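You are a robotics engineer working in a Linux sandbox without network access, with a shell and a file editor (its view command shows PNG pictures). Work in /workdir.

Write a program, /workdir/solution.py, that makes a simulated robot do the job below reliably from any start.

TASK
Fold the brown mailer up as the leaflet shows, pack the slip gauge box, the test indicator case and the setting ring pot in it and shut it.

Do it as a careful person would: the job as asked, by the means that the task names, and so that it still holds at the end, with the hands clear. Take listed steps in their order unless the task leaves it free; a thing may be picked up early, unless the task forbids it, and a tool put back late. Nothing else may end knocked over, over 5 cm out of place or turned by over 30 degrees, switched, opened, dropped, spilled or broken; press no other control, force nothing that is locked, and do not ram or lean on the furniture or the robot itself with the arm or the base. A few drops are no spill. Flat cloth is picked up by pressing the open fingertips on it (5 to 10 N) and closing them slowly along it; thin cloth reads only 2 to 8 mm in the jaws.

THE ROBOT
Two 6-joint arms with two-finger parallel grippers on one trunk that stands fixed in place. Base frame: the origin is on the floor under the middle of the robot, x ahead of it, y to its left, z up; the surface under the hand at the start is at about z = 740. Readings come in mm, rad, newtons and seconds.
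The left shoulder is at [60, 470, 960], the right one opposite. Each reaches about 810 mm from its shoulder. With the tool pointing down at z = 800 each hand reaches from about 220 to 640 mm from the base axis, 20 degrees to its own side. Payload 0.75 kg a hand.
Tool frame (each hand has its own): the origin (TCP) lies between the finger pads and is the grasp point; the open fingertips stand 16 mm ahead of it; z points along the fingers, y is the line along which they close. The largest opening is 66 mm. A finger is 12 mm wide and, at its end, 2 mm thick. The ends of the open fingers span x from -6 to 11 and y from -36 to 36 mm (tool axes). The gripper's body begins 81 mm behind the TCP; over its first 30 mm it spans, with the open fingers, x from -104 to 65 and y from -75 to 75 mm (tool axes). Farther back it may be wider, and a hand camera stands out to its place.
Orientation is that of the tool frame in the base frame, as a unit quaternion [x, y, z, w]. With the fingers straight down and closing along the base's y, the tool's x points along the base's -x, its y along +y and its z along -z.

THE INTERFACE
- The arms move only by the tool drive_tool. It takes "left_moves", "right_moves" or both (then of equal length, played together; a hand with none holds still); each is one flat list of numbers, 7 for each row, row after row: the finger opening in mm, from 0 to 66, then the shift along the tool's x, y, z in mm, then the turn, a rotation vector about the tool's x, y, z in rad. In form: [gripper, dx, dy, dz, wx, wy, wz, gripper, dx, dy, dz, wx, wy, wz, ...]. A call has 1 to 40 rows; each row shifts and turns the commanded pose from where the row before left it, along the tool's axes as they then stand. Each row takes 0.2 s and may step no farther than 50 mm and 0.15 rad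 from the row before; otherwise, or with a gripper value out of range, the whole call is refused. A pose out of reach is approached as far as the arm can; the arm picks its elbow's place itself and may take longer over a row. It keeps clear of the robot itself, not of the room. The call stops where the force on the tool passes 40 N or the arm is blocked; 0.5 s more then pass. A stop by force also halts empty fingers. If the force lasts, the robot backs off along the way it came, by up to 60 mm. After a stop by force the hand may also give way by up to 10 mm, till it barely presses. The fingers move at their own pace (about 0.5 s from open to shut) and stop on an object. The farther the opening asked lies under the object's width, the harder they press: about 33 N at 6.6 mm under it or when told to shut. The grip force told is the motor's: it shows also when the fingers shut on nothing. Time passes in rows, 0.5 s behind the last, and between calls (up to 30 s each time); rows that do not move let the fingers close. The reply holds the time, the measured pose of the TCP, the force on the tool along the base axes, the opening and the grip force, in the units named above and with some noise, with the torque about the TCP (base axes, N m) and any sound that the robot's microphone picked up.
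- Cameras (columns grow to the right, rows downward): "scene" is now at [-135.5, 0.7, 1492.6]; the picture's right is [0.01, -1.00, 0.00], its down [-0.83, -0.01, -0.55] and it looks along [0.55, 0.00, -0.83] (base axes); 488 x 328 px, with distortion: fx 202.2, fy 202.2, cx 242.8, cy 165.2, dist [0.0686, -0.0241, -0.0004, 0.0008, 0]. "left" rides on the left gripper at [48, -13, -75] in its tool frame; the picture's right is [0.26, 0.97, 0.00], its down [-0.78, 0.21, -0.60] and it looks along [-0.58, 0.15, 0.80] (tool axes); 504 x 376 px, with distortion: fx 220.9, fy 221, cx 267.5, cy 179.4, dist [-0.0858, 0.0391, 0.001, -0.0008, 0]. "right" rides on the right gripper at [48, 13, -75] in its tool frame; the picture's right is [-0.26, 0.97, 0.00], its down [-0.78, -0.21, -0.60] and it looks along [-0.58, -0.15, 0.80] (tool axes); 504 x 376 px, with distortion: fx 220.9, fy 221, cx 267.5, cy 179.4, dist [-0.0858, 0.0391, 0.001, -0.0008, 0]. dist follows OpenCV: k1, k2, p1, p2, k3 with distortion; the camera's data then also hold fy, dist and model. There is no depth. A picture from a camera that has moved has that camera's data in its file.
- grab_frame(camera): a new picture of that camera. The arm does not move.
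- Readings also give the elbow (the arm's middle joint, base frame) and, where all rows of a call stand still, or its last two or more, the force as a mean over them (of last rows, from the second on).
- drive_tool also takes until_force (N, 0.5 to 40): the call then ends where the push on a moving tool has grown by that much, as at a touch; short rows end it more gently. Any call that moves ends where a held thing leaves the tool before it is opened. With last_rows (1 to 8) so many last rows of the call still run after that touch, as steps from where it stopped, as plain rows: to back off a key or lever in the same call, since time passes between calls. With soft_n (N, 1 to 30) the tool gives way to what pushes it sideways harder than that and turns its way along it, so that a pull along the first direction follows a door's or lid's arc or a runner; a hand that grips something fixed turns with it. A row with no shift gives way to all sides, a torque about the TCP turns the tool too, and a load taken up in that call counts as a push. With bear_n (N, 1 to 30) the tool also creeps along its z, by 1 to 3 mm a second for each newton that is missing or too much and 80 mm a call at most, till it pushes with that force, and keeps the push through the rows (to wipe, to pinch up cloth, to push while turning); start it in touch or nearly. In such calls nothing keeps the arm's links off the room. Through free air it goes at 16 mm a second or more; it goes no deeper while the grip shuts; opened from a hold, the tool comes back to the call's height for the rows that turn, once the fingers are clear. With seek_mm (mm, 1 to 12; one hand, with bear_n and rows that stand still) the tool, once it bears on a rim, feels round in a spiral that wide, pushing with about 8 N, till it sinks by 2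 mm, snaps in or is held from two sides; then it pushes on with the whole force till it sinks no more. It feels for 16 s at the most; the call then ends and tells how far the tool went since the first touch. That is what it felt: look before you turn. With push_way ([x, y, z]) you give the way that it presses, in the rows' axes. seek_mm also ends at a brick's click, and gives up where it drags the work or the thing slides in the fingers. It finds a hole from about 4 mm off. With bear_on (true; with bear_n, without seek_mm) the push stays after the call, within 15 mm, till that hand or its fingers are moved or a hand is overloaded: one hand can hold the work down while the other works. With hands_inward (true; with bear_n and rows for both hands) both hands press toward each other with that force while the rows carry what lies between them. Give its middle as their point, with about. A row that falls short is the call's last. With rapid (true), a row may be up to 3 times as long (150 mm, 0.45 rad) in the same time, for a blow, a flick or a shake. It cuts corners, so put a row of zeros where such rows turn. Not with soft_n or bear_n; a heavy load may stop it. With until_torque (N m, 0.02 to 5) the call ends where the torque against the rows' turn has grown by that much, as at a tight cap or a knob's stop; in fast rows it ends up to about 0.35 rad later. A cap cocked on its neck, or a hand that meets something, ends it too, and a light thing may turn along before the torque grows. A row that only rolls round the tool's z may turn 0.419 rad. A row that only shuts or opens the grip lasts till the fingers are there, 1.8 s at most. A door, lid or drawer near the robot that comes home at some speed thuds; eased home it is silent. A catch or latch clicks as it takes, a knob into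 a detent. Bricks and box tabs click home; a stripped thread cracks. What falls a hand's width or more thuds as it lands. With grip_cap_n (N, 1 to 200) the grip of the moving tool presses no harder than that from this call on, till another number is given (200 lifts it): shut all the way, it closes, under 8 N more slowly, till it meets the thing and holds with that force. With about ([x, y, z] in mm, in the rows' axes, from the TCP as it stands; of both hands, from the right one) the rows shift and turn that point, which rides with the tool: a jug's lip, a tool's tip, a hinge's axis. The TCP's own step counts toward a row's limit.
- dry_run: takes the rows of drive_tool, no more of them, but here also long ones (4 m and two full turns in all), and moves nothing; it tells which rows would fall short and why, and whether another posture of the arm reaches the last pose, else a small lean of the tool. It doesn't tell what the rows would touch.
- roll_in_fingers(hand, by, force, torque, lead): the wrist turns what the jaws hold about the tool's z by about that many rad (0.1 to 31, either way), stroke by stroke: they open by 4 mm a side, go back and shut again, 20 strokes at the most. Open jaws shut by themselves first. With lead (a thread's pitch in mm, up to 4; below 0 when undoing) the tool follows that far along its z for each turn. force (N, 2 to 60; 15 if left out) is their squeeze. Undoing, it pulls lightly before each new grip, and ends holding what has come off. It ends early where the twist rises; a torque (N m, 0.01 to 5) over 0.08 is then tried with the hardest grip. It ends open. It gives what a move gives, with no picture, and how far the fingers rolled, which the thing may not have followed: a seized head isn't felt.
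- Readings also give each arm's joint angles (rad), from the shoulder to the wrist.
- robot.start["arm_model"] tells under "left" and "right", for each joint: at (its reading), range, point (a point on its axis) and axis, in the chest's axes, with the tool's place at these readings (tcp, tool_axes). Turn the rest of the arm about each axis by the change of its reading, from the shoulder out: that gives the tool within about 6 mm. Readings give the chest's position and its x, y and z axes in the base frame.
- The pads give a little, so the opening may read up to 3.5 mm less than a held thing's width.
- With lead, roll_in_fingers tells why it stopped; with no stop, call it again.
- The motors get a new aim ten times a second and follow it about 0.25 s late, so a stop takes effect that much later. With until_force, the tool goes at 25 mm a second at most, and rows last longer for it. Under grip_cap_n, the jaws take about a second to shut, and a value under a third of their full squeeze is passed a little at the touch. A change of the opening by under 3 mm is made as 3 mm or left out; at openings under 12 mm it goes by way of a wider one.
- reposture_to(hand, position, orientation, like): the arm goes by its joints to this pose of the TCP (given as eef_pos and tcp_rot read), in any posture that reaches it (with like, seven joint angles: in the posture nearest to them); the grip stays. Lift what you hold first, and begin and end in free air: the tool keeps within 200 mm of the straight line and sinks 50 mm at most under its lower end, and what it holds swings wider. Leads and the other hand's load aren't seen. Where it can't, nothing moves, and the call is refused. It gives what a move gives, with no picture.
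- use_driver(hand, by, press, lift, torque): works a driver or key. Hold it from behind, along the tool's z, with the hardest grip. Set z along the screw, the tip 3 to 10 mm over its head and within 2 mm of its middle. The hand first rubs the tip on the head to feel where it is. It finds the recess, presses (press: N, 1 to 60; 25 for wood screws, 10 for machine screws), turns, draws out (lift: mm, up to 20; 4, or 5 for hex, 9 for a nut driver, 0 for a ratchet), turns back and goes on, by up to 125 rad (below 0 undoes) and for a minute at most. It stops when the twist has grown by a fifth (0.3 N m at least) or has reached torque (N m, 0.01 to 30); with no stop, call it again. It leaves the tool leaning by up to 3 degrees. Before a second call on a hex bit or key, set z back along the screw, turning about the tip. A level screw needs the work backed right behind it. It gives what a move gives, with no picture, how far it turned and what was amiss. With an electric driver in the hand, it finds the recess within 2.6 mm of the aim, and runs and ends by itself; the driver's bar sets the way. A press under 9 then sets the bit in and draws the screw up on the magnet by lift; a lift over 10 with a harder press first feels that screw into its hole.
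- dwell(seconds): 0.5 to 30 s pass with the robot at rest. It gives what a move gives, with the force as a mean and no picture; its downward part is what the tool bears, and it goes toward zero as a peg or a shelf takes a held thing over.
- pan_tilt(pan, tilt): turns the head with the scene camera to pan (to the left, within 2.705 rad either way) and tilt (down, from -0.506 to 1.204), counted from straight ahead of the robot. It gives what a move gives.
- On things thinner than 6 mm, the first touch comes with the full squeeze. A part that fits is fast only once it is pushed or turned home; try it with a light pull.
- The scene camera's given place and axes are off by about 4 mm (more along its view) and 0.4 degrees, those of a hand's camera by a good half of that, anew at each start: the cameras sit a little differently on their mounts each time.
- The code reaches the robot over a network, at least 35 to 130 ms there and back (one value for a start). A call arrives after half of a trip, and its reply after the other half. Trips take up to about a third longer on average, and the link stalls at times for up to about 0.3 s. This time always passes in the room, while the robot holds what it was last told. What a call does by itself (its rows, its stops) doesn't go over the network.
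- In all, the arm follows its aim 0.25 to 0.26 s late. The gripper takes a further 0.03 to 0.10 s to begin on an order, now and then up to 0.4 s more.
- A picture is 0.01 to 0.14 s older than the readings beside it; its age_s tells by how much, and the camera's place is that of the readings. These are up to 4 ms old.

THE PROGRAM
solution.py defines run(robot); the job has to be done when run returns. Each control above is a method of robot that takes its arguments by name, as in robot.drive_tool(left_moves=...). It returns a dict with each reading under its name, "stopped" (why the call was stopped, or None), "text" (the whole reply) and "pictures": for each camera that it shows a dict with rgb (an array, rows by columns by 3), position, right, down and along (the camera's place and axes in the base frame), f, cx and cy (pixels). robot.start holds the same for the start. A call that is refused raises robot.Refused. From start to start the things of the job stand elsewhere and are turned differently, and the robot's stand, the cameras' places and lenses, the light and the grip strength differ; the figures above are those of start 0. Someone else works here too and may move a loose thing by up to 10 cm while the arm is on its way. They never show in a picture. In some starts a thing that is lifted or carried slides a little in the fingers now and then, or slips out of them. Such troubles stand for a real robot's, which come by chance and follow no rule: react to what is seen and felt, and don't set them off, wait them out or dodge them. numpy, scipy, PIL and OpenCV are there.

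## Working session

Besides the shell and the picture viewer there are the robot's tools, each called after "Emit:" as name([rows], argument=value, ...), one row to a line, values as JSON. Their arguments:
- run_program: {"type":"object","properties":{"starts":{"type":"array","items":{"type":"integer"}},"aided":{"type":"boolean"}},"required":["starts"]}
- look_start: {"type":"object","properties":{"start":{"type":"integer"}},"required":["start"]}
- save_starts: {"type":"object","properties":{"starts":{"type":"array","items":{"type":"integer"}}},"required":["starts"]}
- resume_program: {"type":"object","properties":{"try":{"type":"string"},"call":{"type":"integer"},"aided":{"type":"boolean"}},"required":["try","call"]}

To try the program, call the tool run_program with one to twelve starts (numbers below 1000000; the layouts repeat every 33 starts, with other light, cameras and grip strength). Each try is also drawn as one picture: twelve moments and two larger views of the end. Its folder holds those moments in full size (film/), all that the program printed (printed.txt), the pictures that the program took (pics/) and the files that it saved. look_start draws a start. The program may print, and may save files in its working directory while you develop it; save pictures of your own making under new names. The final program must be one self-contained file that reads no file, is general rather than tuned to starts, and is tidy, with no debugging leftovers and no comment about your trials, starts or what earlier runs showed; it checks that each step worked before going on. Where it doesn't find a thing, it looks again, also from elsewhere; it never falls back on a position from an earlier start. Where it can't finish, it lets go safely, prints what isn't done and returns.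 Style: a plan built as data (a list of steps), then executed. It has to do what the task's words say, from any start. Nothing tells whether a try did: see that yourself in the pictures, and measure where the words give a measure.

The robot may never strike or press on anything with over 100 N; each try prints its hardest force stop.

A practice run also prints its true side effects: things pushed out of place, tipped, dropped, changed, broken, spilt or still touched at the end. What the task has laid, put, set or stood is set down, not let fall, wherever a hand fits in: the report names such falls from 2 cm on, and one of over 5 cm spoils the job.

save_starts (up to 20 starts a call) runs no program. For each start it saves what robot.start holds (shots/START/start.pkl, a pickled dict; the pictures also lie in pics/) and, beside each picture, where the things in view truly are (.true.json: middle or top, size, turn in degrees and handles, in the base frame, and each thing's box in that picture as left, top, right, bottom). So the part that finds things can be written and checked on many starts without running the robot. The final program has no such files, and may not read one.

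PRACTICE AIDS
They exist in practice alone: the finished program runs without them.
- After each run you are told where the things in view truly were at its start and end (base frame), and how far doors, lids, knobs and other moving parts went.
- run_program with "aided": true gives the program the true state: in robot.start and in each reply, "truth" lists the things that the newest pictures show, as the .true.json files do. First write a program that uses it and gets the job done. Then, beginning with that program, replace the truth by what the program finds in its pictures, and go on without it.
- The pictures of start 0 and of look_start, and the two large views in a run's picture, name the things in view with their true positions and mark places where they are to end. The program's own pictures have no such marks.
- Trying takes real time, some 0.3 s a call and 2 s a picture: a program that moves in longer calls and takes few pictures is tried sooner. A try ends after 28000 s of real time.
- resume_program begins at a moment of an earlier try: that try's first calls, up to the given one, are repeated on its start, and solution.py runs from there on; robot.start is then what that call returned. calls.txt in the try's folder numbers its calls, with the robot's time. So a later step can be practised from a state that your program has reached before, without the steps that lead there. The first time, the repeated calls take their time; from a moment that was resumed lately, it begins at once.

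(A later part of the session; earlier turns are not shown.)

Emit:
run_program(starts=[14,26,28,9,3,31], aided=true)

```text
start 14: the program ran to its end; ended at 103 s after 47 calls; force stops 0; side effects: none; picture: runs/069_start14/film.png
truly, at the start (base frame, mm): brown mailer middle [339.0, -64.0, 741.0], turned -86.0 degrees; slip gauge box middle [423.0, 226.0, 754.0], turned 83.0 degrees; brown mailer inside top [343.0, -64.0, 743.0], turned -86.0 degrees; test indicator case middle [502.0, 211.0, 754.0], turned 74.0 degrees; setting ring pot middle [579.0, 197.0, 754.0], turned 79.0 degrees; brown mailer left inner wall middle [326.0, 120.0, 741.0], turned to 0.0 degrees (shut 90.0, open 0.0); brown mailer front wall middle [256.0, -69.0, 741.0], turned to 0.0 degrees (shut 90.0, open 0.0); brown mailer left wall top middle [328.0, 91.0, 741.0], turned to 0.0 degrees (shut 90.0, open 0.0); outgoing tray middle [502.0, 211.0, 747.0], turned 79.0 degrees; brown mailer left outer wall middle [330.0, 61.0, 741.0], turned to -0.0 degrees (shut 90.0, open 0.0); brown mailer left front ear middle [249.0, 50.0, 741.0], turned to -0.0 degrees (shut 90.0, open 0.0); brown mailer left back ear middle [412.0, 61.0, 741.0], turned to 0.0 degrees (shut 90.0, open 0.0); brown mailer right front ear middle [265.0, -189.0, 741.0], turned to -0.0 degrees (shut 90.0, open 0.0); red banana plug middle [502.0, 345.0, 746.0], turned -90.0 degrees; brown mailer back wall middle [422.0, -58.0, 741.0], turned to -0.0 degrees (shut 90.0, open 0.0); brown mailer right outer wall middle [347.0, -189.0, 741.0], turned to -0.0 degrees (shut 90.0, open 0.0)
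truly, at the end (base frame, mm): brown mailer middle [339.0, -64.0, 741.0], turned -86.0 degrees; slip gauge box middle [423.0, 226.0, 754.0], turned 83.0 degrees; brown mailer inside top [343.0, -64.0, 743.0], turned -86.0 degrees; test indicator case middle [502.0, 211.0, 754.0], turned 74.0 degrees; setting ring pot middle [579.0, 197.0, 754.0], turned 79.0 degrees; green banana plug middle [502.0, -550.0, 746.0], turned -90.0 degrees; green banana plug middle [502.0, -510.0, 746.0], turned -90.0 degrees; black banana plug middle [502.0, -465.0, 746.0], turned -90.0 degrees; yellow banana plug middle [502.0, 470.0, 746.0], turned -90.0 degrees; black banana plug middle [502.0, -425.0, 746.0], turned -90.0 degrees; yellow banana plug middle [502.0, 430.0, 746.0], turned -90.0 degrees; red banana plug middle [502.0, 385.0, 746.0], turned -90.0 degrees; red banana plug middle [502.0, 345.0, 746.0], turned -90.0 degrees; brown mailer right inner wall middle [351.0, -248.0, 741.0], turned to 0.0 degrees (shut 90.0, open 0.0); green test lead middle [656.0, -530.0, 743.0]
truly, parts that move: brown mailer left inner wall turns from 90 (shut) to 0 (open) degrees: 0 at the start, 0 to 0 on the way, 0 at the end; brown mailer front wall turns from 90 (shut) to 0 (open) degrees: 0 at the start, 0 to 0 on the way, 0 at the end; brown mailer left wall top turns from 90 (shut) to 0 (open) degrees: 0 at the start, 0 to 0 on the way, 0 at the end; brown mailer left outer wall turns from 90 (shut) to 0 (open) degrees: -0 at the start, -0 to -0 on the way, -0 at the end; brown mailer left front ear turns from 90 (shut) to 0 (open) degrees: -0 at the start, -0 to -0 on the way, -0 at the end; brown mailer left back ear turns from 90 (shut) to 0 (open) degrees: 0 at the start, 0 to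 0 on the way, 0 at the end; brown mailer right front ear turns from 90 (shut) to 0 (open) degrees: -0 at the start, -0 to -0 on the way, -0 at the end; brown mailer back wall turns from 90 (shut) to 0 (open) degrees: -0 at the start, -0 to -0 on the way, -0 at the end

start 26: the program ran to its end; ended at 103 s after 47 calls; force stops 0; side effects: none; picture: runs/069_start26/film.png
truly, at the start (base frame, mm): brown mailer middle [358.0, -87.0, 741.0], turned -54.0 degrees; slip gauge box middle [419.0, 230.0, 754.0], turned 91.0 degrees; brown mailer inside top [362.0, -85.0, 743.0], turned -54.0 degrees; test indicator case middle [499.0, 226.0, 754.0], turned 82.0 degrees; setting ring pot middle [577.0, 221.0, 754.0], turned 87.0 degrees; brown mailer front wall middle [291.0, -136.0, 741.0], turned to 0.0 degrees (shut 90.0, open 0.0); brown mailer back wall middle [426.0, -38.0, 741.0], turned to -0.0 degrees (shut 90.0, open 0.0); brown mailer right front ear middle [363.0, -232.0, 741.0], turned to -0.0 degrees (shut 90.0, open 0.0); brown mailer right outer wall middle [432.0, -188.0, 741.0], turned to -0.0 degrees (shut 90.0, open 0.0); brown mailer left front ear middle [222.0, -38.0, 741.0], turned to -0.0 degrees (shut 90.0, open 0.0); brown mailer left outer wall middle [285.0, 14.0, 741.0], turned to -0.0 degrees (shut 90.0, open 0.0); brown mailer right wall top middle [450.0, -212.0, 741.0], turned to 0.0 degrees (shut 90.0, open 0.0); brown mailer right back ear middle [495.0, -136.0, 741.0], turned to 0.0 degrees (shut 90.0, open 0.0); brown mailer left wall top middle [267.0, 38.0, 741.0], turned to 0.0 degrees (shut 90.0, open 0.0); brown mailer left back ear middle [354.0, 58.0, 741.0], turned to 0.0 degrees (shut 90.0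, open 0.0); brown mailer right inner wall middle [467.0, -236.0, 741.0], turned to 0.0 degrees (shut 90.0, open 0.0)
truly, at the end (base frame, mm): brown mailer middle [358.0, -87.0, 741.0], turned -54.0 degrees; slip gauge box middle [419.0, 230.0, 754.0], turned 91.0 degrees; brown mailer inside top [362.0, -85.0, 743.0], turned -54.0 degrees; test indicator case middle [499.0, 226.0, 754.0], turned 82.0 degrees; setting ring pot middle [577.0, 221.0, 754.0], turned 87.0 degrees; yellow banana plug middle [502.0, 520.0, 746.0], turned -90.0 degrees; green banana plug middle [502.0, -500.0, 746.0], turned -90.0 degrees; yellow banana plug middle [502.0, 480.0, 746.0], turned -90.0 degrees; green banana plug middle [502.0, -460.0, 746.0], turned -90.0 degrees; red banana plug middle [502.0, 435.0, 746.0], turned -90.0 degrees; black banana plug middle [502.0, -415.0, 746.0], turned -90.0 degrees; red banana plug middle [502.0, 395.0, 746.0], turned -90.0 degrees; black banana plug middle [502.0, -375.0, 746.0], turned -90.0 degrees; yellow test lead middle [656.0, 500.0, 743.0]; brown mailer right front ear middle [363.0, -232.0, 741.0], turned to -0.0 degrees (shut 90.0, open 0.0); green test lead middle [656.0, -480.0, 743.0]
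truly, parts that move: brown mailer front wall turns from 90 (shut) to 0 (open) degrees: 0 at the start, 0 to 0 on the way, 0 at the end; brown mailer back wall turns from 90 (shut) to 0 (open) degrees: -0 at the start, -0 to -0 on the way, -0 at the end; brown mailer right front ear turns from 90 (shut) to 0 (open) degrees: -0 at the start, -0 to -0 on the way, -0 at the end; brown mailer right outer wall turns from 90 (shut) to 0 (open) degrees: -0 at the start, -0 to -0 on the way, -0 at the end; brown mailer left front ear turns from 90 (shut) to 0 (open) degrees: -0 at the start, -0 to -0 on the way, -0 at the end; brown mailer left outer wall turns from 90 (shut) to 0 (open) degrees: -0 at the start, -0 to -0 on the way, -0 at the end; brown mailer right wall top turns from 90 (shut) to 0 (open) degrees: 0 at the start, 0 to 0 on the way, 0 at the end; brown mailer right back ear turns from 90 (shut) to 0 (open) degrees: 0 at the start, 0 to 0 on the way, 0 at the end

start 28: the program ran to its end; ended at 104 s after 47 calls; force stops 0; side effects: none; picture: runs/069_start28/film.png
truly, at the start (base frame, mm): brown mailer middle [389.0, -111.0, 741.0], turned -93.0 degrees; slip gauge box middle [415.0, 173.0, 754.0], turned 168.0 degrees; brown mailer inside top [393.0, -111.0, 743.0], turned -93.0 degrees; test indicator case middle [437.0, 250.0, 754.0], turned 159.0 degrees; setting ring pot middle [458.0, 326.0, 754.0], turned 164.0 degrees; outgoing tray middle [437.0, 250.0, 747.0], turned 164.0 degrees; brown mailer front wall middle [307.0, -106.0, 741.0], turned to -0.0 degrees (shut 90.0, open 0.0); brown mailer left front ear middle [315.0, 13.0, 741.0], turned to -0.0 degrees (shut 90.0, open 0.0); brown mailer left inner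 wall middle [400.0, 73.0, 741.0], turned to 0.0 degrees (shut 90.0, open 0.0); red banana plug middle [602.0, 295.0, 746.0], turned -90.0 degrees; brown mailer left outer wall middle [397.0, 14.0, 741.0], turned to -0.0 degrees (shut 90.0, open 0.0); red banana plug middle [602.0, 335.0, 746.0], turned -90.0 degrees; brown mailer left wall top middle [399.0, 44.0, 741.0], turned to 0.0 degrees (shut 90.0, open 0.0); yellow banana plug middle [602.0, 380.0, 746.0], turned -90.0 degrees; brown mailer right front ear middle [301.0, -226.0, 741.0], turned to -0.0 degrees (shut 90.0, open 0.0); yellow banana plug middle [602.0, 420.0, 746.0], turned -90.0 degrees
truly, at the end (base frame, mm): brown mailer middle [389.0, -111.0, 741.0], turned -93.0 degrees; slip gauge box middle [415.0, 173.0, 754.0], turned 168.0 degrees; brown mailer inside top [393.0, -111.0, 743.0], turned -93.0 degrees; test indicator case middle [437.0, 250.0, 754.0], turned 159.0 degrees; setting ring pot middle [458.0, 326.0, 754.0], turned 164.0 degrees; brown mailer right inner wall middle [379.0, -295.0, 741.0], turned to 0.0 degrees (shut 90.0, open 0.0); green banana plug middle [602.0, -560.0, 746.0], turned -90.0 degrees; green banana plug middle [602.0, -600.0, 746.0], turned -90.0 degrees; brown mailer right wall top middle [380.0, -266.0, 741.0], turned to 0.0 degrees (shut 90.0, open 0.0); outgoing tray middle [437.0, 250.0, 747.0], turned 164.0 degrees; brown mailer right outer wall middle [382.0, -236.0, 741.0], turned to -0.0 degrees (shut 90.0, open 0.0); brown mailer right front ear middle [301.0, -226.0, 741.0], turned to -0.0 degrees (shut 90.0, open 0.0)
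truly, parts that move: brown mailer front wall turns from 90 (shut) to 0 (open) degrees: -0 at the start, -0 to -0 on the way, -0 at the end; brown mailer left front ear turns from 90 (shut) to 0 (open) degrees: -0 at the start, -0 to -0 on the way, -0 at the end; brown mailer left inner wall turns from 90 (shut) to 0 (open) degrees: 0 at the start, 0 to 0 on the way, 0 at the end; brown mailer left outer wall turns from 90 (shut) to 0 (open) degrees: -0 at the start, -0 to -0 on the way, -0 at the end; brown mailer left wall top turns from 90 (shut) to 0 (open) degrees: 0 at the start, 0 to 0 on the way, 0 at the end; brown mailer right front ear turns from 90 (shut) to 0 (open) degrees: -0 at the start, -0 to -0 on the way, -0 at the end; brown mailer left back ear turns from 90 (shut) to 0 (open) degrees: 0 at the start, 0 to 0 on the way, 0 at the end; brown mailer back wall turns from 90 (shut) to 0 (open) degrees: -0 at the start, -0 to -0 on the way, -0 at the end

start 9: the program ran to its end; ended at 104 s after 47 calls; force stops 0; side effects: none; picture: runs/069_start9/film.png
truly, at the start (base frame, mm): brown mailer middle [352.0, -125.0, 741.0], turned -106.0 degrees; slip gauge box middle [553.0, 211.0, 754.0], turned -91.0 degrees; brown mailer inside top [356.0, -126.0, 743.0], turned -106.0 degrees; test indicator case middle [474.0, 218.0, 754.0], turned -100.0 degrees; setting ring pot middle [396.0, 224.0, 754.0], turned -95.0 degrees; brown mailer left outer wall middle [386.0, -5.0, 741.0], turned to -0.0 degrees (shut 90.0, open 0.0); brown mailer front wall middle [272.0, -103.0, 741.0], turned to 0.0 degrees (shut 90.0, open 0.0); brown mailer left front ear middle [306.0, 12.0, 741.0], turned to -0.0 degrees (shut 90.0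, open 0.0); brown mailer left wall top middle [394.0, 24.0, 741.0], turned to 0.0 degrees (shut 90.0, open 0.0); brown mailer back wall middle [432.0, -148.0, 741.0], turned to -0.0 degrees (shut 90.0, open 0.0); brown mailer left back ear middle [463.0, -33.0, 741.0], turned to 0.0 degrees (shut 90.0, open 0.0); brown mailer left inner wall middle [403.0, 52.0, 741.0], turned to 0.0 degrees (shut 90.0, open 0.0); outgoing tray middle [474.0, 218.0, 747.0], turned -95.0 degrees; brown mailer right outer wall middle [318.0, -245.0, 741.0], turned to -0.0 degrees (shut 90.0, open 0.0); brown mailer right front ear middle [240.0, -218.0, 741.0], turned to -0.0 degrees (shut 90.0, open 0.0); brown mailer lid middle [510.0, -170.0, 741.0], turned to -0.0 degrees (shut 90.0, open 0.0)
truly, at the end (base frame, mm): brown mailer middle [352.0, -125.0, 741.0], turned -106.0 degrees; slip gauge box middle [553.0, 211.0, 754.0], turned -91.0 degrees; brown mailer inside top [356.0, -126.0, 743.0], turned -106.0 degrees; test indicator case middle [474.0, 218.0, 754.0], turned -100.0 degrees; setting ring pot middle [396.0, 224.0, 754.0], turned -95.0 degrees; green banana plug middle [552.0, -550.0, 746.0], turned -90.0 degrees; green banana plug middle [552.0, -510.0, 746.0], turned -90.0 degrees; yellow banana plug middle [552.0, 470.0, 746.0], turned -90.0 degrees; black banana plug middle [552.0, -465.0, 746.0], turned -90.0 degrees; yellow banana plug middle [552.0, 430.0, 746.0], turned -90.0 degrees; brown mailer right inner wall middle [301.0, -302.0, 741.0], turned to 0.0 degrees (shut 90.0, open 0.0); black banana plug middle [552.0, -425.0, 746.0], turned -90.0 degrees; red banana plug middle [552.0, 385.0, 746.0], turned -90.0 degrees; brown mailer right wall top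 middle [309.0, -274.0, 741.0], turned to 0.0 degrees (shut 90.0, open 0.0); brown mailer right back ear middle [398.0, -263.0, 741.0], turned to 0.0 degrees (shut 90.0, open 0.0); red banana plug middle [552.0, 345.0, 746.0], turned -90.0 degrees
truly, parts that move: brown mailer left outer wall turns from 90 (shut) to 0 (open) degrees: -0 at the start, -0 to -0 on the way, -0 at the end; brown mailer front wall turns from 90 (shut) to 0 (open) degrees: 0 at the start, 0 to 0 on the way, 0 at the end; brown mailer left front ear turns from 90 (shut) to 0 (open) degrees: -0 at the start, -0 to -0 on the way, -0 at the end; brown mailer left wall top turns from 90 (shut) to 0 (open) degrees: 0 at the start, 0 to 0 on the way, 0 at the end; brown mailer back wall turns from 90 (shut) to 0 (open) degrees: -0 at the start, -0 to -0 on the way, -0 at the end; brown mailer left back ear turns from 90 (shut) to 0 (open) degrees: 0 at the start, 0 to 0 on the way, 0 at the end; brown mailer left inner wall turns from 90 (shut) to 0 (open) degrees: 0 at the start, 0 to 0 on the way, 0 at the end; brown mailer right outer wall turns from 90 (shut) to 0 (open) degrees: -0 at the start, -0 to -0 on the way, -0 at the end

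start 3: the program ran to its end; ended at 82 s after 32 calls; force stops 0; side effects: none; picture: runs/069_start3/film.png
truly, at the start (base frame, mm): brown mailer middle [360.0, -369.0, 741.0], turned -96.0 degrees; slip gauge box middle [526.0, 2.0, 754.0], turned -90.0 degrees; brown mailer inside top [364.0, -369.0, 743.0], turned -96.0 degrees; test indicator case middle [446.0, 7.0, 754.0], turned -99.0 degrees; setting ring pot middle [369.0, 13.0, 754.0], turned -94.0 degrees; outgoing tray middle [446.0, 7.0, 747.0], turned -94.0 degrees; brown mailer front wall middle [278.0, -360.0, 741.0], turned to 0.0 degrees (shut 90.0, open 0.0); brown mailer left front ear middle [290.0, -241.0, 741.0], turned to -0.0 degrees (shut 90.0, open 0.0); brown mailer left inner wall middle [378.0, -185.0, 741.0], turned to 0.0 degrees (shut 90.0, open 0.0); brown mailer left outer wall middle [372.0, -244.0, 741.0], turned to -0.0 degrees (shut 90.0, open 0.0); brown mailer back wall middle [443.0, -377.0, 741.0], turned to -0.0 degrees (shut 90.0, open 0.0); brown mailer left wall top middle [375.0, -214.0, 741.0], turned to 0.0 degrees (shut 90.0, open 0.0); brown mailer right front ear middle [267.0, -480.0, 741.0], turned to -0.0 degrees (shut 90.0, open 0.0); brown mailer right outer wall middle [348.0, -493.0, 741.0], turned to -0.0 degrees (shut 90.0, open 0.0); brown mailer left back ear middle [453.0, -258.0, 741.0], turned to 0.0 degrees (shut 90.0, open 0.0); red banana plug middle [502.0, 145.0, 746.0], turned -90.0 degrees
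truly, at the end (base frame, mm): brown mailer middle [360.0, -369.0, 741.0], turned -96.0 degrees; slip gauge box middle [526.0, 2.0, 754.0], turned -90.0 degrees; brown mailer inside top [364.0, -369.0, 743.0], turned -96.0 degrees; test indicator case middle [446.0, 7.0, 754.0], turned -99.0 degrees; setting ring pot middle [369.0, 13.0, 754.0], turned -94.0 degrees; brown mailer right inner wall middle [342.0, -552.0, 741.0], turned to 0.0 degrees (shut 90.0, open 0.0); brown mailer right wall top middle [345.0, -523.0, 741.0], turned to 0.0 degrees (shut 90.0, open 0.0); brown mailer right outer wall middle [348.0, -493.0, 741.0], turned to -0.0 degrees (shut 90.0, open 0.0); brown mailer right front ear middle [267.0, -480.0, 741.0], turned to -0.0 degrees (shut 90.0, open 0.0); brown mailer right back ear middle [430.0, -496.0, 741.0], turned to 0.0 degrees (shut 90.0, open 0.0); black banana plug middle [502.0, -625.0, 746.0], turned -90.0 degrees; brown mailer right lid wing middle [515.0, -491.0, 741.0], turned to 0.0 degrees (shut 90.0, open 0.0); black banana plug middle [502.0, -665.0, 746.0], turned -90.0 degrees; brown mailer front wall middle [278.0, -360.0, 741.0], turned to 0.0 degrees (shut 90.0, open 0.0); brown mailer back wall middle [443.0, -377.0, 741.0], turned to -0.0 degrees (shut 90.0, open 0.0); green banana plug middle [502.0, -710.0, 746.0], turned -90.0 degrees
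truly, parts that move: brown mailer front wall turns from 90 (shut) to 0 (open) degrees: 0 at the start, 0 to 0 on the way, 0 at the end; brown mailer left front ear turns from 90 (shut) to 0 (open) degrees: -0 at the start, -0 to -0 on the way, -0 at the end; brown mailer left inner wall turns from 90 (shut) to 0 (open) degrees: 0 at the start, 0 to 0 on the way, 0 at the end; brown mailer left outer wall turns from 90 (shut) to 0 (open) degrees: -0 at the start, -0 to -0 on the way, -0 at the end; brown mailer back wall turns from 90 (shut) to 0 (open) degrees: -0 at the start, -0 to -0 on the way, -0 at the end; brown mailer left wall top turns from 90 (shut) to 0 (open) degrees: 0 at the start, 0 to 0 on the way, 0 at the end; brown mailer right front ear turns from 90 (shut) to 0 (open) degrees: -0 at the start, -0 to -0 on the way, -0 at the end; brown mailer right outer wall turns from 90 (shut) to 0 (open) degrees: -0 at the start, -0 to -0 on the way, -0 at the end

start 31: the program ran to its end; ended at 98 s after 45 calls; force stops 0; side effects: none; picture: runs/069_start31/film.png
truly, at the start (base frame, mm): brown mailer middle [471.0, -247.0, 741.0], turned 129.0 degrees; slip gauge box middle [453.0, 45.0, 754.0], turned 99.0 degrees; brown mailer inside top [467.0, -250.0, 743.0], turned 129.0 degrees; test indicator case middle [533.0, 52.0, 754.0], turned 90.0 degrees; setting ring pot middle [610.0, 58.0, 754.0], turned 95.0 degrees; brown mailer back wall middle [406.0, -299.0, 741.0], turned to -0.0 degrees (shut 90.0, open 0.0); brown mailer right back ear middle [332.0, -205.0, 741.0], turned to 0.0 degrees (shut 90.0, open 0.0); brown mailer right outer wall middle [393.0, -150.0, 741.0], turned to -0.0 degrees (shut 90.0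, open 0.0); brown mailer lid middle [342.0, -350.0, 741.0], turned to -0.0 degrees (shut 90.0, open 0.0); brown mailer right lid wing middle [275.0, -268.0, 741.0], turned to 0.0 degrees (shut 90.0, open 0.0); brown mailer right wall top middle [374.0, -126.0, 741.0], turned to 0.0 degrees (shut 90.0, open 0.0); brown mailer right inner wall middle [356.0, -103.0, 741.0], turned to 0.0 degrees (shut 90.0, open 0.0); brown mailer front wall middle [535.0, -196.0, 741.0], turned to 0.0 degrees (shut 90.0, open 0.0); brown mailer left back ear middle [481.0, -392.0, 741.0], turned to 0.0 degrees (shut 90.0, open 0.0); brown mailer right front ear middle [460.0, -103.0, 741.0], turned to -0.0 degrees (shut 90.0, open 0.0); brown mailer tuck flap middle [281.0, -398.0, 741.0], turned to -0.0 degrees (shut 90.0, open 0.0)
truly, at the end (base frame, mm): brown mailer middle [471.0, -247.0, 741.0], turned 129.0 degrees; slip gauge box middle [453.0, 45.0, 754.0], turned 99.0 degrees; brown mailer inside top [467.0, -250.0, 743.0], turned 129.0 degrees; test indicator case middle [533.0, 52.0, 754.0], turned 90.0 degrees; setting ring pot middle [610.0, 58.0, 754.0], turned 95.0 degrees; brown mailer left lid wing middle [407.0, -434.0, 741.0], turned to 0.0 degrees (shut 90.0, open 0.0); brown mailer tuck flap middle [281.0, -398.0, 741.0], turned to -0.0 degrees (shut 90.0, open 0.0); brown mailer lid middle [342.0, -350.0, 741.0], turned to -0.0 degrees (shut 90.0, open 0.0); brown mailer left back ear middle [481.0, -392.0, 741.0], turned to 0.0 degrees (shut 90.0, open 0.0); brown mailer back wall middle [406.0, -299.0, 741.0], turned to -0.0 degrees (shut 90.0, open 0.0); black banana plug middle [602.0, -575.0, 746.0], turned -90.0 degrees; black banana plug middle [602.0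, -615.0, 746.0], turned -90.0 degrees; green banana plug middle [602.0, -660.0, 746.0], turned -90.0 degrees; brown mailer right lid wing middle [275.0, -268.0, 741.0], turned to 0.0 degrees (shut 90.0, open 0.0); brown mailer left wall top middle [567.0, -369.0, 741.0], turned to 0.0 degrees (shut 90.0, open 0.0); brown mailer left inner wall middle [585.0, -391.0, 741.0], turned to 0.0 degrees (shut 90.0, open 0.0)
truly, parts that move: brown mailer back wall turns from 90 (shut) to 0 (open) degrees: -0 at the start, -0 to -0 on the way, -0 at the end; brown mailer right back ear turns from 90 (shut) to 0 (open) degrees: 0 at the start, 0 to 0 on the way, 0 at the end; brown mailer right outer wall turns from 90 (shut) to 0 (open) degrees: -0 at the start, -0 to -0 on the way, -0 at the end; brown mailer lid turns from 90 (shut) to 0 (open) degrees: -0 at the start, -0 to -0 on the way, -0 at the end; brown mailer right lid wing turns from 90 (shut) to 0 (open) degrees: 0 at the start, 0 to 0 on the way, 0 at the end; brown mailer right wall top turns from 90 (shut) to 0 (open) degrees: 0 at the start, 0 to 0 on the way, 0 at the end; brown mailer right inner wall turns from 90 (shut) to 0 (open) degrees: 0 at the start, 0 to 0 on the way, 0 at the end; brown mailer front wall turns from 90 (shut) to 0 (open) degrees: 0 at the start, 0 to 0 on the way, 0 at the end
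```

```bash
cd /workdir; ls runs | tail -8; cat dev/lib2.py dev/s1a.py dev/s2.py dev/s3.py dev/s4.py
```

```text
067_start24
068_start24
069_start14
069_start26
069_start28
069_start3
069_start31
069_start9
UP = A([0,0,1.]); HAND = {-1:'left',1:'right'}
def M(b,h,W,g=None,**k): return b.mv(W,None,g,None,**k) if h=='left' else b.mv(None,W,None,g,**k)
def MM(b,h,W,V,**k): return b.mv(W,V,**k) if h=='left' else b.mv(V,W,**k)
def sh(T,d): return pose(None,d)@T
def now(b,h): return inv(b.B)@b.goal(h)
def aim(p,az,el,roll=0,tip=TIP,s=1):
    """tool points along (az,el); roll 0 = camera underneath; s=-1 mirrors in x"""
    az = az if s>0 else 180-az; z = dirv(az,el); return tool([s*p[0],p[1],p[2]],z,rotv(z*D(roll*s))@dirv(az,el+90),tip)
def lower(az,el,roll,g,s=1): return A([3,-g/2*np.sign(aim((0,0,0),az,el,roll,s=s)[2,1]),16.])
def park(b,s,g=0): return aim((190,-60,170),170,65,0,s=s)
def press(b,s,p,az=180,el=60,roll=0,f=20,up=60):
    H = aim(p,az,el,roll,s=s); M(b,HAND[s],[sh(H,up*UP),sh(H,8*UP)],0); M(b,HAND[s],[H,(H,-f*UP)],step=4); return H
def unpress(b,s,up=60):
    H = now(b,HAND[s]); M(b,HAND[s],[H,sh(H,up*UP)])
def crease_inner(b,s,top=95,P=7):
    h = HAND[s]; g = 30; o = (180,85,90); low = lower(*o,g,s)
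    d = lambda a: A([s*np.cos(D(a)),0,np.sin(D(a))]); R = lambda r,a,dz=0: aim((155+r*np.cos(D(a)),0,dz+r*np.sin(D(a))),*o,low,s)
    MM(b,h,R(62,0,110),aim((20,0,110),170,58,s=-s),**{'gl' if s<0 else 'gr':g}); b.grab(h)
    H = press(b,-s,(0,0,3),170,58); b.st('hold',HAND[-s]); b.B = b.box()
    M(b,h,[R(62,0,20),R(58,0,5)],g,step=25); b.st('near',h,low); b.learn(h)
    M(b,h,[R(57,0),(R(57,0),-3*UP),(R(53.5,0),-P*d(0)-3*UP)],step=3); b.st('push',h,low)
    for aa in (range(0,31,5),range(35,61,5),range(65,top+1,5)):
        M(b,h,[(R(54,a,0.5+a/20),-P*d(a)) for a in aa]); b.st(f'a{aa[-1]}',h,low)
    M(b,h,[R(56,top,5),R(58,70,5),R(60,45,5),R(75,45,5),R(110,70)]); b.st('off',h,low); unpress(b,-s,100)
def toward(b,h,p,el,B=None):
    """pose (box frame) leaning toward the own shoulder"""
    B = b.B if B is None else B; d = B[:3,:3].T@(app(B,p)-[60,470*SIDE[h],0]); return aim(p,np.degrees(np.arctan2(d[1],d[0])),el)
def drag2(b,G,pl,pr,f=7):
    n = 2+int(np.linalg.norm(logr((inv(b.B)@G)[:3,:3]))/0.08); Bs = [interp(b.B,G,i/n) for i in range(n+1)]; W = {}
    for h,p in (('left',pl),('right',pr)):
        p = A([*p,3.]); R0 = (b.B@aim(p,90*(1-SIDE[h])+(D(-90)-logr(b.B[:3,:3])[2])*57.3,62))[:3,:3]
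        P = [app(B,p) for B in Bs]; T = [inv(b.B)@pose(R0,q-R0@TIP) for q in P]; v = [b.B[:3,:3].T@unit(q1-q0) for q0,q1 in zip(P,P[1:])]
        W[h] = ([sh(T[0],90*UP),sh(T[0],8*UP)],[T[0],(T[0],-f*UP)],[(t,-f*UP+0.45*f*u) for t,u in zip(T[1:],v)]+[(T[-1],-f*UP)],[T[-1],sh(T[-1],100*UP)])
    for i,st in enumerate((34,4,12,34)): b.mv(W['left'][i],W['right'][i],0,0,step=st); b.st(f'drag{i}','left'); b.st('','right')
    b.B = b.box()
def pry(b,h,H,az,r,top,P=6,g=30,roll=90,off=0,back=15):
    """friction lift about hinge point H; the edge lies toward azimuth az"""
    o = (az+180,85,roll); low = lower(*o,g); d = lambda a: dirv(az,-a); R = lambda r,a,dz=0: aim(A(H)+r*d(a)+dz*UP,*o,low)
    M(b,h,[R(r+9,0,20),R(r+5,0,5)],g,step=25); b.st('near',h,low); b.learn(h)
    M(b,h,[R(r+4,0),(R(r+4,0),-3*UP),(R(r,0),-P*d(0)-3*UP)],step=3); b.st('push',h,low)
    st = 5*54/r
    for aa in np.array_split(np.linspace(0,top,int(top/st)+1),3):
        M(b,h,[(R(r,a,0.5),-P*d(a)) for a in aa]); b.st(f'a{aa[-1]:.0f}',h,low)
    M(b,h,[(R(r+min(top-a,25)*0.2,a),-P*d(a)*max(0,1-(top-a)/25)) for a in np.arange(top,back,-2*st)]+[R(r+25,back)]); b.st('off',h,low)
def spot(ang,n,u,root='base'):
    F = frames(ang); return app(inv(F[root])@F[n],[*u,0][:3])
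def lift(b,h,H,az,r,top,P=6,T=2,g=30,roll=90,el=(85,85),back=20,st=6,dr=0):
    """friction lift about hinge point H; the edge lies toward azimuth az"""
    low = lower(az+180,85,roll,g); d = lambda a: dirv(az,-a); H = A(H,float)
    R = lambda r,a,dz=0: aim(H+r*d(a)+dz*UP,az+180,np.interp(a,[8,top],el),roll,low); tip = lambda: app(inv(b.B)@b.T(h),low)
    M(b,h,[R(r+9,0,20),R(r+5,0,5)],g,step=25); b.st('near',h,low); b.learn(h)
    M(b,h,[R(r+4,0),(R(r+4,0),-3*UP),(R(r,0),-P*d(0)-4*UP)],step=3); b.st('push',h,low)
    H += tip()-H-r*d(0)
    F = lambda a: -P*np.interp(a,[25,60],[1,.6])*d(a)+T*np.interp(a,[0,15,25],[0,1,.8])*d(a+90)
    M(b,h,[(R(r-dr*a/top,a),F(a)) for a in np.r_[0,st/3,np.arange(st,top+1,st)]],step=40); b.st('top',h,low)
    M(b,h,[(R(r+max(0,back+10-a)*.3,a),F(a)*np.clip((a-back-10)/20,0,1)) for a in np.arange(top-st,back-1,-st)]+[R(r+25,back)]); b.st('off',h,low)
def jpath(b,h,T,n=8,T0=None):
    q0 = b.qd[h]+b.off[h] if T0 is None else ik(h,b.B@T0); q1 = ik(h,b.B@T)
    if q1 is None: raise RuntimeError('unreachable goal %s'%h)
    return [inv(b.B)@fk(h,q0+(q1-q0)*(i+1)/n) for i in range(n)]
def hold(b,h,H,f=18,via=()):
    M(b,h,[*via,sh(H,8*UP)],0); M(b,h,[H,(H,-f*UP)],step=4); b.st('hold',h); return H
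def open_up(b):
    h='left'
    go(b,h,aim((24,-125,110),90,85,-90),30); go(b,'right',aim((10,85,80),240,48),0); b.grab('right')
    press(b,1,(10,85,3),240,48,0,f=20); b.st('hold','right'); b.B = b.box()
    lift(b,h,(24,56.5,0),270,166,66,P=10,T=2.3,roll=-90,el=(85,66),dr=1,st=6.5); b.grab('right'); b.st('rest',h)
    a=b.now('back wall',24); e=max(a+8,32)
    def G(a,e,r=23):
        F=frames(dict(bw=a,fw=e-a)); return inv(F['bw'])@F['fw']@aim((45-(r-23)*.47,-56.5-r,1.5),65,0,-90)
    M(b,h,[G(a,e,75),G(a,e)],34); b.st('at',h); M(b,h,G(a,e),0,settle=4); b.st('shut',h)
    unpress(b,1,50); M(b,'right',aim((120,130,150),240,48)); b.grab('right'); b.st('free',h)
    for p in ([(a*.7,40),(a*.3,50)],[(0,60),(0,72)],[(0,55),(0,42)]):
        M(b,h,[G(*x) for x in p]); b.st(str(p[-1]),h)
    M(b,h,G(0,42),25,settle=2); M(b,h,G(0,42,100)); b.grab('right'); b.st('end',h)
def over(a): return np.interp(a,[134,142,152,160],[170,400,600,620])
def back(b,top=157,wait=20):
    h='right'; b.B=b.box(); a0=b.now('back wall',21); o=(75,45,-45)
    def R(a,r=None,off=0,T=None):
        r=r or np.interp(a,[30,80,115,135],[195,100,50,45]); f=(over(a) if T is None else T)/r*np.interp(a,[a0,62],[0,1])
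        return aim(spot(dict(bw=a),'bw',(-65,56.5+r,-off)),235,np.interp(a,[85,150],[20,60])), f*A([0,-np.sin(D(a)),np.cos(D(a))])
    go(b,'left',aim((-165,-15,50),*o),0); go(b,h,aim((-40,290,42),235,20),0); b.grab(h)
    H=hold(b,'left',aim((-165,-15,3),*o),22)
    M(b,h,[aim((-65,238,50),235,20)]); b.st('under',h)
    for aa in ((30,40,50),(60,70,80),(90,100,110),(120,130),(137,142,147),(152,top)):
        M(b,h,[R(a) for a in aa]); b.st(f'a{aa[-1]}',h)
    b.call('dwell',seconds=wait); b.st('held',h); b.st('held','left'); b.trim[h]*=0
    M(b,h,[R(a,45,T=170*(a-90)/60) for a in (150,135,120,105,90)]+[R(78,45,15,0),aim((10,170,90),235,35)]); b.grab(h); b.st('rest',h)
    b.mv([H,sh(H,50*UP)]); b.st('up','left')
def front(b,top=157,wait=20):
    h='left'; b.B=b.box(); o=(165,56,0); a0=b.now('front wall',30)
    def R(a,r=None,off=0,T=None):
        r=r or np.interp(a,[90,115,135],[44,46,44]); f=(over(a) if T is None else T)/r*np.interp(a,[a0,65],[0,1])
        return aim(spot(dict(fw=a),'fw',(45,-56.5-r,-off)),70,np.interp(a,[60,150],[38,62])), f*A([0,np.sin(D(a)),np.cos(D(a))])
    go(b,h,aim((40,-150,50),70,40),0); go(b,'right',aim((115,5,45),*o),0); M(b,h,aim((42,-125,12),70,40)); b.grab(h)
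    H=aim((90,14,3),*o); M(b,'right',[sh(H,8*UP)]); M(b,'right',[H,(H,-22*UP)],step=4); b.st('hold','right')
    M(b,h,aim((45,-101,6),70,40)); b.st('under',h)
    for aa in ((30,45,60,75,90,105,120,130),(137,142,147),(152,top)):
        M(b,h,[R(a) for a in aa]); b.st(f'a{aa[-1]}',h)
    b.call('dwell',seconds=wait); b.st('held',h)
    M(b,h,[R(a,44,T=170*(a-90)/60) for a in (150,135,120,105,90)]+[R(78,44,15,0),aim((20,-150,110),70,45)]); b.grab(h); b.st('rest',h)
    b.mv(None,[H,sh(H,-130*H[:3,2])])
def turn(b,G):
    h='left'; b.B=b.box(); P=lambda z,y=0: aim((-35,-56.5+y,z),90,88,-90)
    go(b,'right',inv(b.B)@tool((330,-330,960),(0,0,-1),(-1,0,0))); go(b,h,P(90,-8),30); M(b,h,P(30)); M(b,h,P(30),0,settle=4); b.st('grip',h)
    M(b,h,[inv(b.B)@interp(b.B,G,t)@P(31) for t in np.linspace(0,1,10)]); b.B=G; M(b,h,P(30),25,settle=2); M(b,h,P(120,-20)); b.grab(h); b.st('turned',h)
def tray(b,x,y):
    h='left'; b.B=np.eye(4); t=dict(yaw=-93,centre=[473,246]); T0=pose(Rz(D(t['yaw'])),[*t['centre'][:2],740]); print(t)
    P=lambda z: tool((-68.5,0,z),(0,0,-1),(0,-1,0)); far={k:0 for k in ABBR}
    b.B=b.box(); go(b,h,inv(b.B)@T0@P(50),24); b.B=np.eye(4); b.grab(h); M(b,h,T0@P(14)); b.learn(h); M(b,h,T0@P(5.5)); M(b,h,T0@P(5.5),0,settle=4); print(b.r['left_grip_width'],b.F(h))
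    G=pose(Rz(D(-90)),[x,y,740]); V=sh(T0,[x-T0[0,3],0,0])
    M(b,h,[V@P(5.5),G@P(5.5)],step=20); print(b.r['left_grip_width'],b.F(h)); M(b,h,G@P(5.5),20,settle=2); M(b,h,G@P(80)); b.grab(h); print(b.truth.get('outgoing tray')); b.trim[h]*=0; b.B=b.box()
def ears(b,s,top=145,wait=20):
    h=HAND[s]; o=HAND[-s]; b.B=b.box(); w=dict(fw=b.now('front wall',80),bw=b.now('back wall',80)); m=A([s,1,1])
    H=aim((-25,0,5),45,68,135,s=s); go(b,o,sh(H,70*UP),0); hold(b,o,H,20); b.B=b.box()
    for n,t,az in (('rfe',-1,180),('rbe',1,165)):
        def R(e,u=43,off=0,T=70):
            F=frames(dict(w,**{n:e}))[n]; return aim(app(F,(95+u,t*(56.5+18),-2-off)),az,42,90,s=s), m*F[:3,2]*T/u*np.clip(e/15,0,1)
        Q=lambda x,y,z=19: aim((x,t*y,z),az,42,90,s=s); go(b,h,Q(150,125,40),0); M(b,h,[Q(122,120),Q(128,85)]); b.st('at',h)
        for ee in (range(0,91,15),(105,120,135,top)): M(b,h,[R(e) for e in ee]); b.st(f'e{ee[-1]}',h)
        b.call('dwell',seconds=wait); b.st('held',h)
        M(b,h,[R(e,T=70*(e-80)/70) for e in (130,110,95,80)]+[R(70,43,30,0)]); b.grab(h); b.st('rest',h)
    M(b,o,[H,sh(H,80*UP)]); go(b,o,aim((-200,-40,170),20,65,0,s=s))
```

```bash
cd /workdir; for s in 14 3; do grep -v '^\s*$' runs/069_start$s/printed.txt; done; for s in 26 28 9 31; do grep real runs/069_start$s/printed.txt; done; ls -la --time-style=full-iso runs/069_start*/log.pkl; ls runs/069_start14 runs/069_start14/pics | head -20; cat dev/mont.py
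```

```text
4.2 5.068849325180054
left (0, 75, 0, 340) [311.8  21.  976. ] [-1.5  1.3  0.1  4.2 -2.5 -0.8] 10.1 13
left (-40, 60, -70, 330) [357.2  68.2 949.2] [ 0.4 -0.1 -2.2  3.4  7.9  6.1] 12.3 16
left (0, 88, -130, 300) [342.4 -49.1 954.9] [-2.1  0.8 -5.5  5.6  1.9  0.6] 17.4 21
left (40, 60, -30, 330) [225.6 -34.5 938.9] [-3.1 -0.4  3.1  0.9 -3.5  1.9] 20.4 24
left (0, 50, 0, 380) [248.1 125.9 934.9] [-0.4 -1.4  2.4 -0.8  3.9 -1.7] 22.4 27
left (40, 75, 70, 280) [317.4 -23.7 926.4] [ 1.3 -0.5 -2.1  3.7  1.9 -1.3] 24.6 30
left (0, 88, 130, 300) [372.9 -22.2 953.2] [  2.6   3.3 -13.8  -0.7   6.8  -2.9] 28.9 35
left (-40, 55, 60, 330) [421.1  90.3 927. ] [ 2.7 -3.3  4.2  3.8 -1.2  0.9] 31.1 38
left (0, 60, -100, 260) [313.7   2.4 895.8] [-0.  -1.1 -2.6  9.8 11.2 -4.8] 39.8 47
left (-60, 65, 0, 300) [421.3  40.1 924.1] [ 0.3  4.6 -8.9  1.5  4.6  2.3] 46.4 55
right (0, 75, 0, 340) [ 302.2 -137.2  976. ] [ 5.  -0.5 -0.9  2.6  1.2  4.8] 55.6 64
right (-40, 60, -70, 330) [ 341.5 -189.7  949.2] [ 3.   0.6  5.1  3.3 -1.6  4.4] 57.9 67
right (0, 88, -130, 300) [363.8 -41.4 955.9] [  5.2   5.3 -10.1  -1.1   5.5   7.4] 63.3 72
right (40, 60, -30, 330) [223.4 -71.7 938.9] [ 0.7  2.2  3.1 -5.7 -0.3  3.2] 66.3 76
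right (0, 50, 0, 380) [ 226.2 -233.7  934.9] [ 0.9  2.7  1.  -1.1 -2.4 -1.9] 70.7 81
right (40, 75, 70, 280) [313.1 -93.6 926.4] [ 3.8  1.4 -0.5 -1.  -0.9  1.3] 73.3 84
right (0, 88, 130, 300) [390.6 -71.9 955.6] [ 3.4  4.  -9.3 -3.4  2.1  2.5] 78.1 90
right (-40, 55, 60, 330) [ 402.2 -219.3  927. ] [  2.3 -10.    9.9   0.3  -0.9   4.5] 80.4 94
right (0, 60, -100, 260) [ 306.3 -119.   895.8] [ 8.1 -1.2  0.6 -8.8  1.8 23.1] 90.0 105
right (-60, 65, 0, 300) [ 408.5 -169.5  924.1] [ 0.9  1.5 -1.1 -0.2 -2.1 -5.4] 97.0 113
real 118 s, cpu 1 s, calls 47, pics 21 
4.1 4.528684854507446
left (0, 75, 0, 340) [ 307.9 -184.1  894.2] [-2.4 -0.8  1.4  2.2 -2.3  2.5] 11.4 14
left (-40, 60, -70, 330) [ 362.9 -168.3  876.3] [ 1.7  0.2 -1.6  0.8  0.7  4.6] 14.7 17
no left (0, 88, -130, 300)
no left (40, 60, -30, 330)
left (0, 50, 0, 380) [ 299.  -168.1  934.9] [ 0.2 -4.3  2.4 -3.9 -2.4 -0.4] 17.7 21
no left (40, 75, 70, 280)
no left (0, 88, 130, 300)
no left (-40, 55, 60, 330)
no left (0, 60, -100, 260)
no left (-60, 65, 0, 300)
right (0, 75, 0, 340) [ 291.4 -393.3  976. ] [ 7.2 -2.8  6.2  2.  -1.4  6.6] 25.7 30
right (-40, 60, -70, 330) [ 292.  -458.8  949.2] [-4.7 -2.8  2.1  2.3  2.5  1.8] 27.9 33
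right (0, 88, -130, 300) [ 397.9 -352.5  955.9] [ 2.  -0.1 -1.7  0.2 -4.5  3.1] 33.8 39
right (40, 60, -30, 330) [ 266.8 -293.8  938.9] [ 2.4 -1.6  3.3  0.4 -1.2  1.2] 36.8 42
a pose was out of reach
right (40, 75, 70, 280) [ 326.2 -364.6  926.4] [-2.4 -2.3  5.6  7.7 -2.  -2.6] 42.5 49
right (0, 88, 130, 300) [ 401.4 -393.1  955.6] [-2.6  2.4  3.4  2.6 -2.1 -0.9] 47.1 55
right (-40, 55, 60, 330) [ 287.4 -532.9  896.6] [-3.7  1.5  5.4 -6.4  1.6  9.3] 62.9 70
right (0, 60, -100, 260) [ 305.5 -381.   895.8] [-0.2  1.7  6.5 16.2 -2.1 -5.6] 70.0 77
right (-60, 65, 0, 300) [ 358.  -482.3  924.1] [-6.   2.4  3.1  0.   2.3 -5.3] 77.9 86
real 91 s, cpu 1 s, calls 32, pics 13 
real 122 s, cpu 1 s, calls 47, pics 21 
real 118 s, cpu 1 s, calls 47, pics 21 
real 121 s, cpu 1 s, calls 47, pics 21 
real 116 s, cpu 1 s, calls 45, pics 20 
-rw-r--r-- 1 agent agent 12107486 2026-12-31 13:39:18.135441588 +0000 runs/069_start14/log.pkl
-rw-r--r-- 1 agent agent 12107700 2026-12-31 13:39:24.707441865 +0000 runs/069_start26/log.pkl
-rw-r--r-- 1 agent agent 12107481 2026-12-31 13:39:41.791442586 +0000 runs/069_start28/log.pkl
-rw-r--r-- 1 agent agent  7482891 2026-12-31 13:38:52.531440508 +0000 runs/069_start3/log.pkl
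-rw-r--r-- 1 agent agent 11530982 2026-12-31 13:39:17.691441569 +0000 runs/069_start31/log.pkl
-rw-r--r-- 1 agent agent 12109447 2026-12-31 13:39:42.707442624 +0000 runs/069_start9/log.pkl
runs/069_start14:
calls.txt
film
film.png
log.pkl
pics
printed.txt
solution.py

runs/069_start14/pics:
000_left.json
000_left.png
000_right.json
000_right.png
000_scene.json
000_scene.png
005_scene.json
005_scene.png
007_left.json
007_left.png
#!/usr/bin/env python3
"""mont.py RUN [cols] [scale] [sel...] : montage of a run's pictures -> /tmp/m.png"""
import sys,pickle,glob,cv2,numpy as np
run=sorted(glob.glob('/workdir/runs/*'))[-1] if sys.argv[1]=='-' else glob.glob(f'/workdir/runs/{sys.argv[1]}*')[0]
cols=int(sys.argv[2]) if len(sys.argv)>2 else 3
sc=float(sys.argv[3]) if len(sys.argv)>3 else 1
P=pickle.load(open(run+'/log.pkl','rb'))['pics']
idx=list(range(len(P)))
if len(sys.argv)>4:
    idx=[]
    for a in sys.argv[4:]:
        if a in('left','right','scene'): idx+=[i for i,p in enumerate(P) if p['cam']==a]
        elif ':' in a: idx+=eval(f'list(range(len(P)))[{a}]')
        else: idx.append(int(a)%len(P))
ims=[]
for i in idx:
    p=P[i]; im=np.ascontiguousarray(p['rgb'][:,:,::-1])
    if p['cam']=='scene':
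        h,w=im.shape[:2]; im=im[h//2-66:h//2+66,w//2-88:w//2+88] if not p.get('full') else im
    else: im=cv2.rotate(im,cv2.ROTATE_180)
    im=cv2.resize(im,(int(504*sc),int(376*sc)),interpolation=cv2.INTER_CUBIC if sc>=1 else cv2.INTER_AREA)
    cv2.putText(im,f"{i} #{p['n']} {p['cam'][0]} {p['tag']}",(3,16),0,0.55,(0,255,255),2); ims.append(im)
while len(ims)%cols: ims.append(ims[0]*0)
cv2.imwrite('/tmp/m.png',np.vstack([np.hstack(ims[i:i+cols]) for i in range(0,len(ims),cols)]))
```

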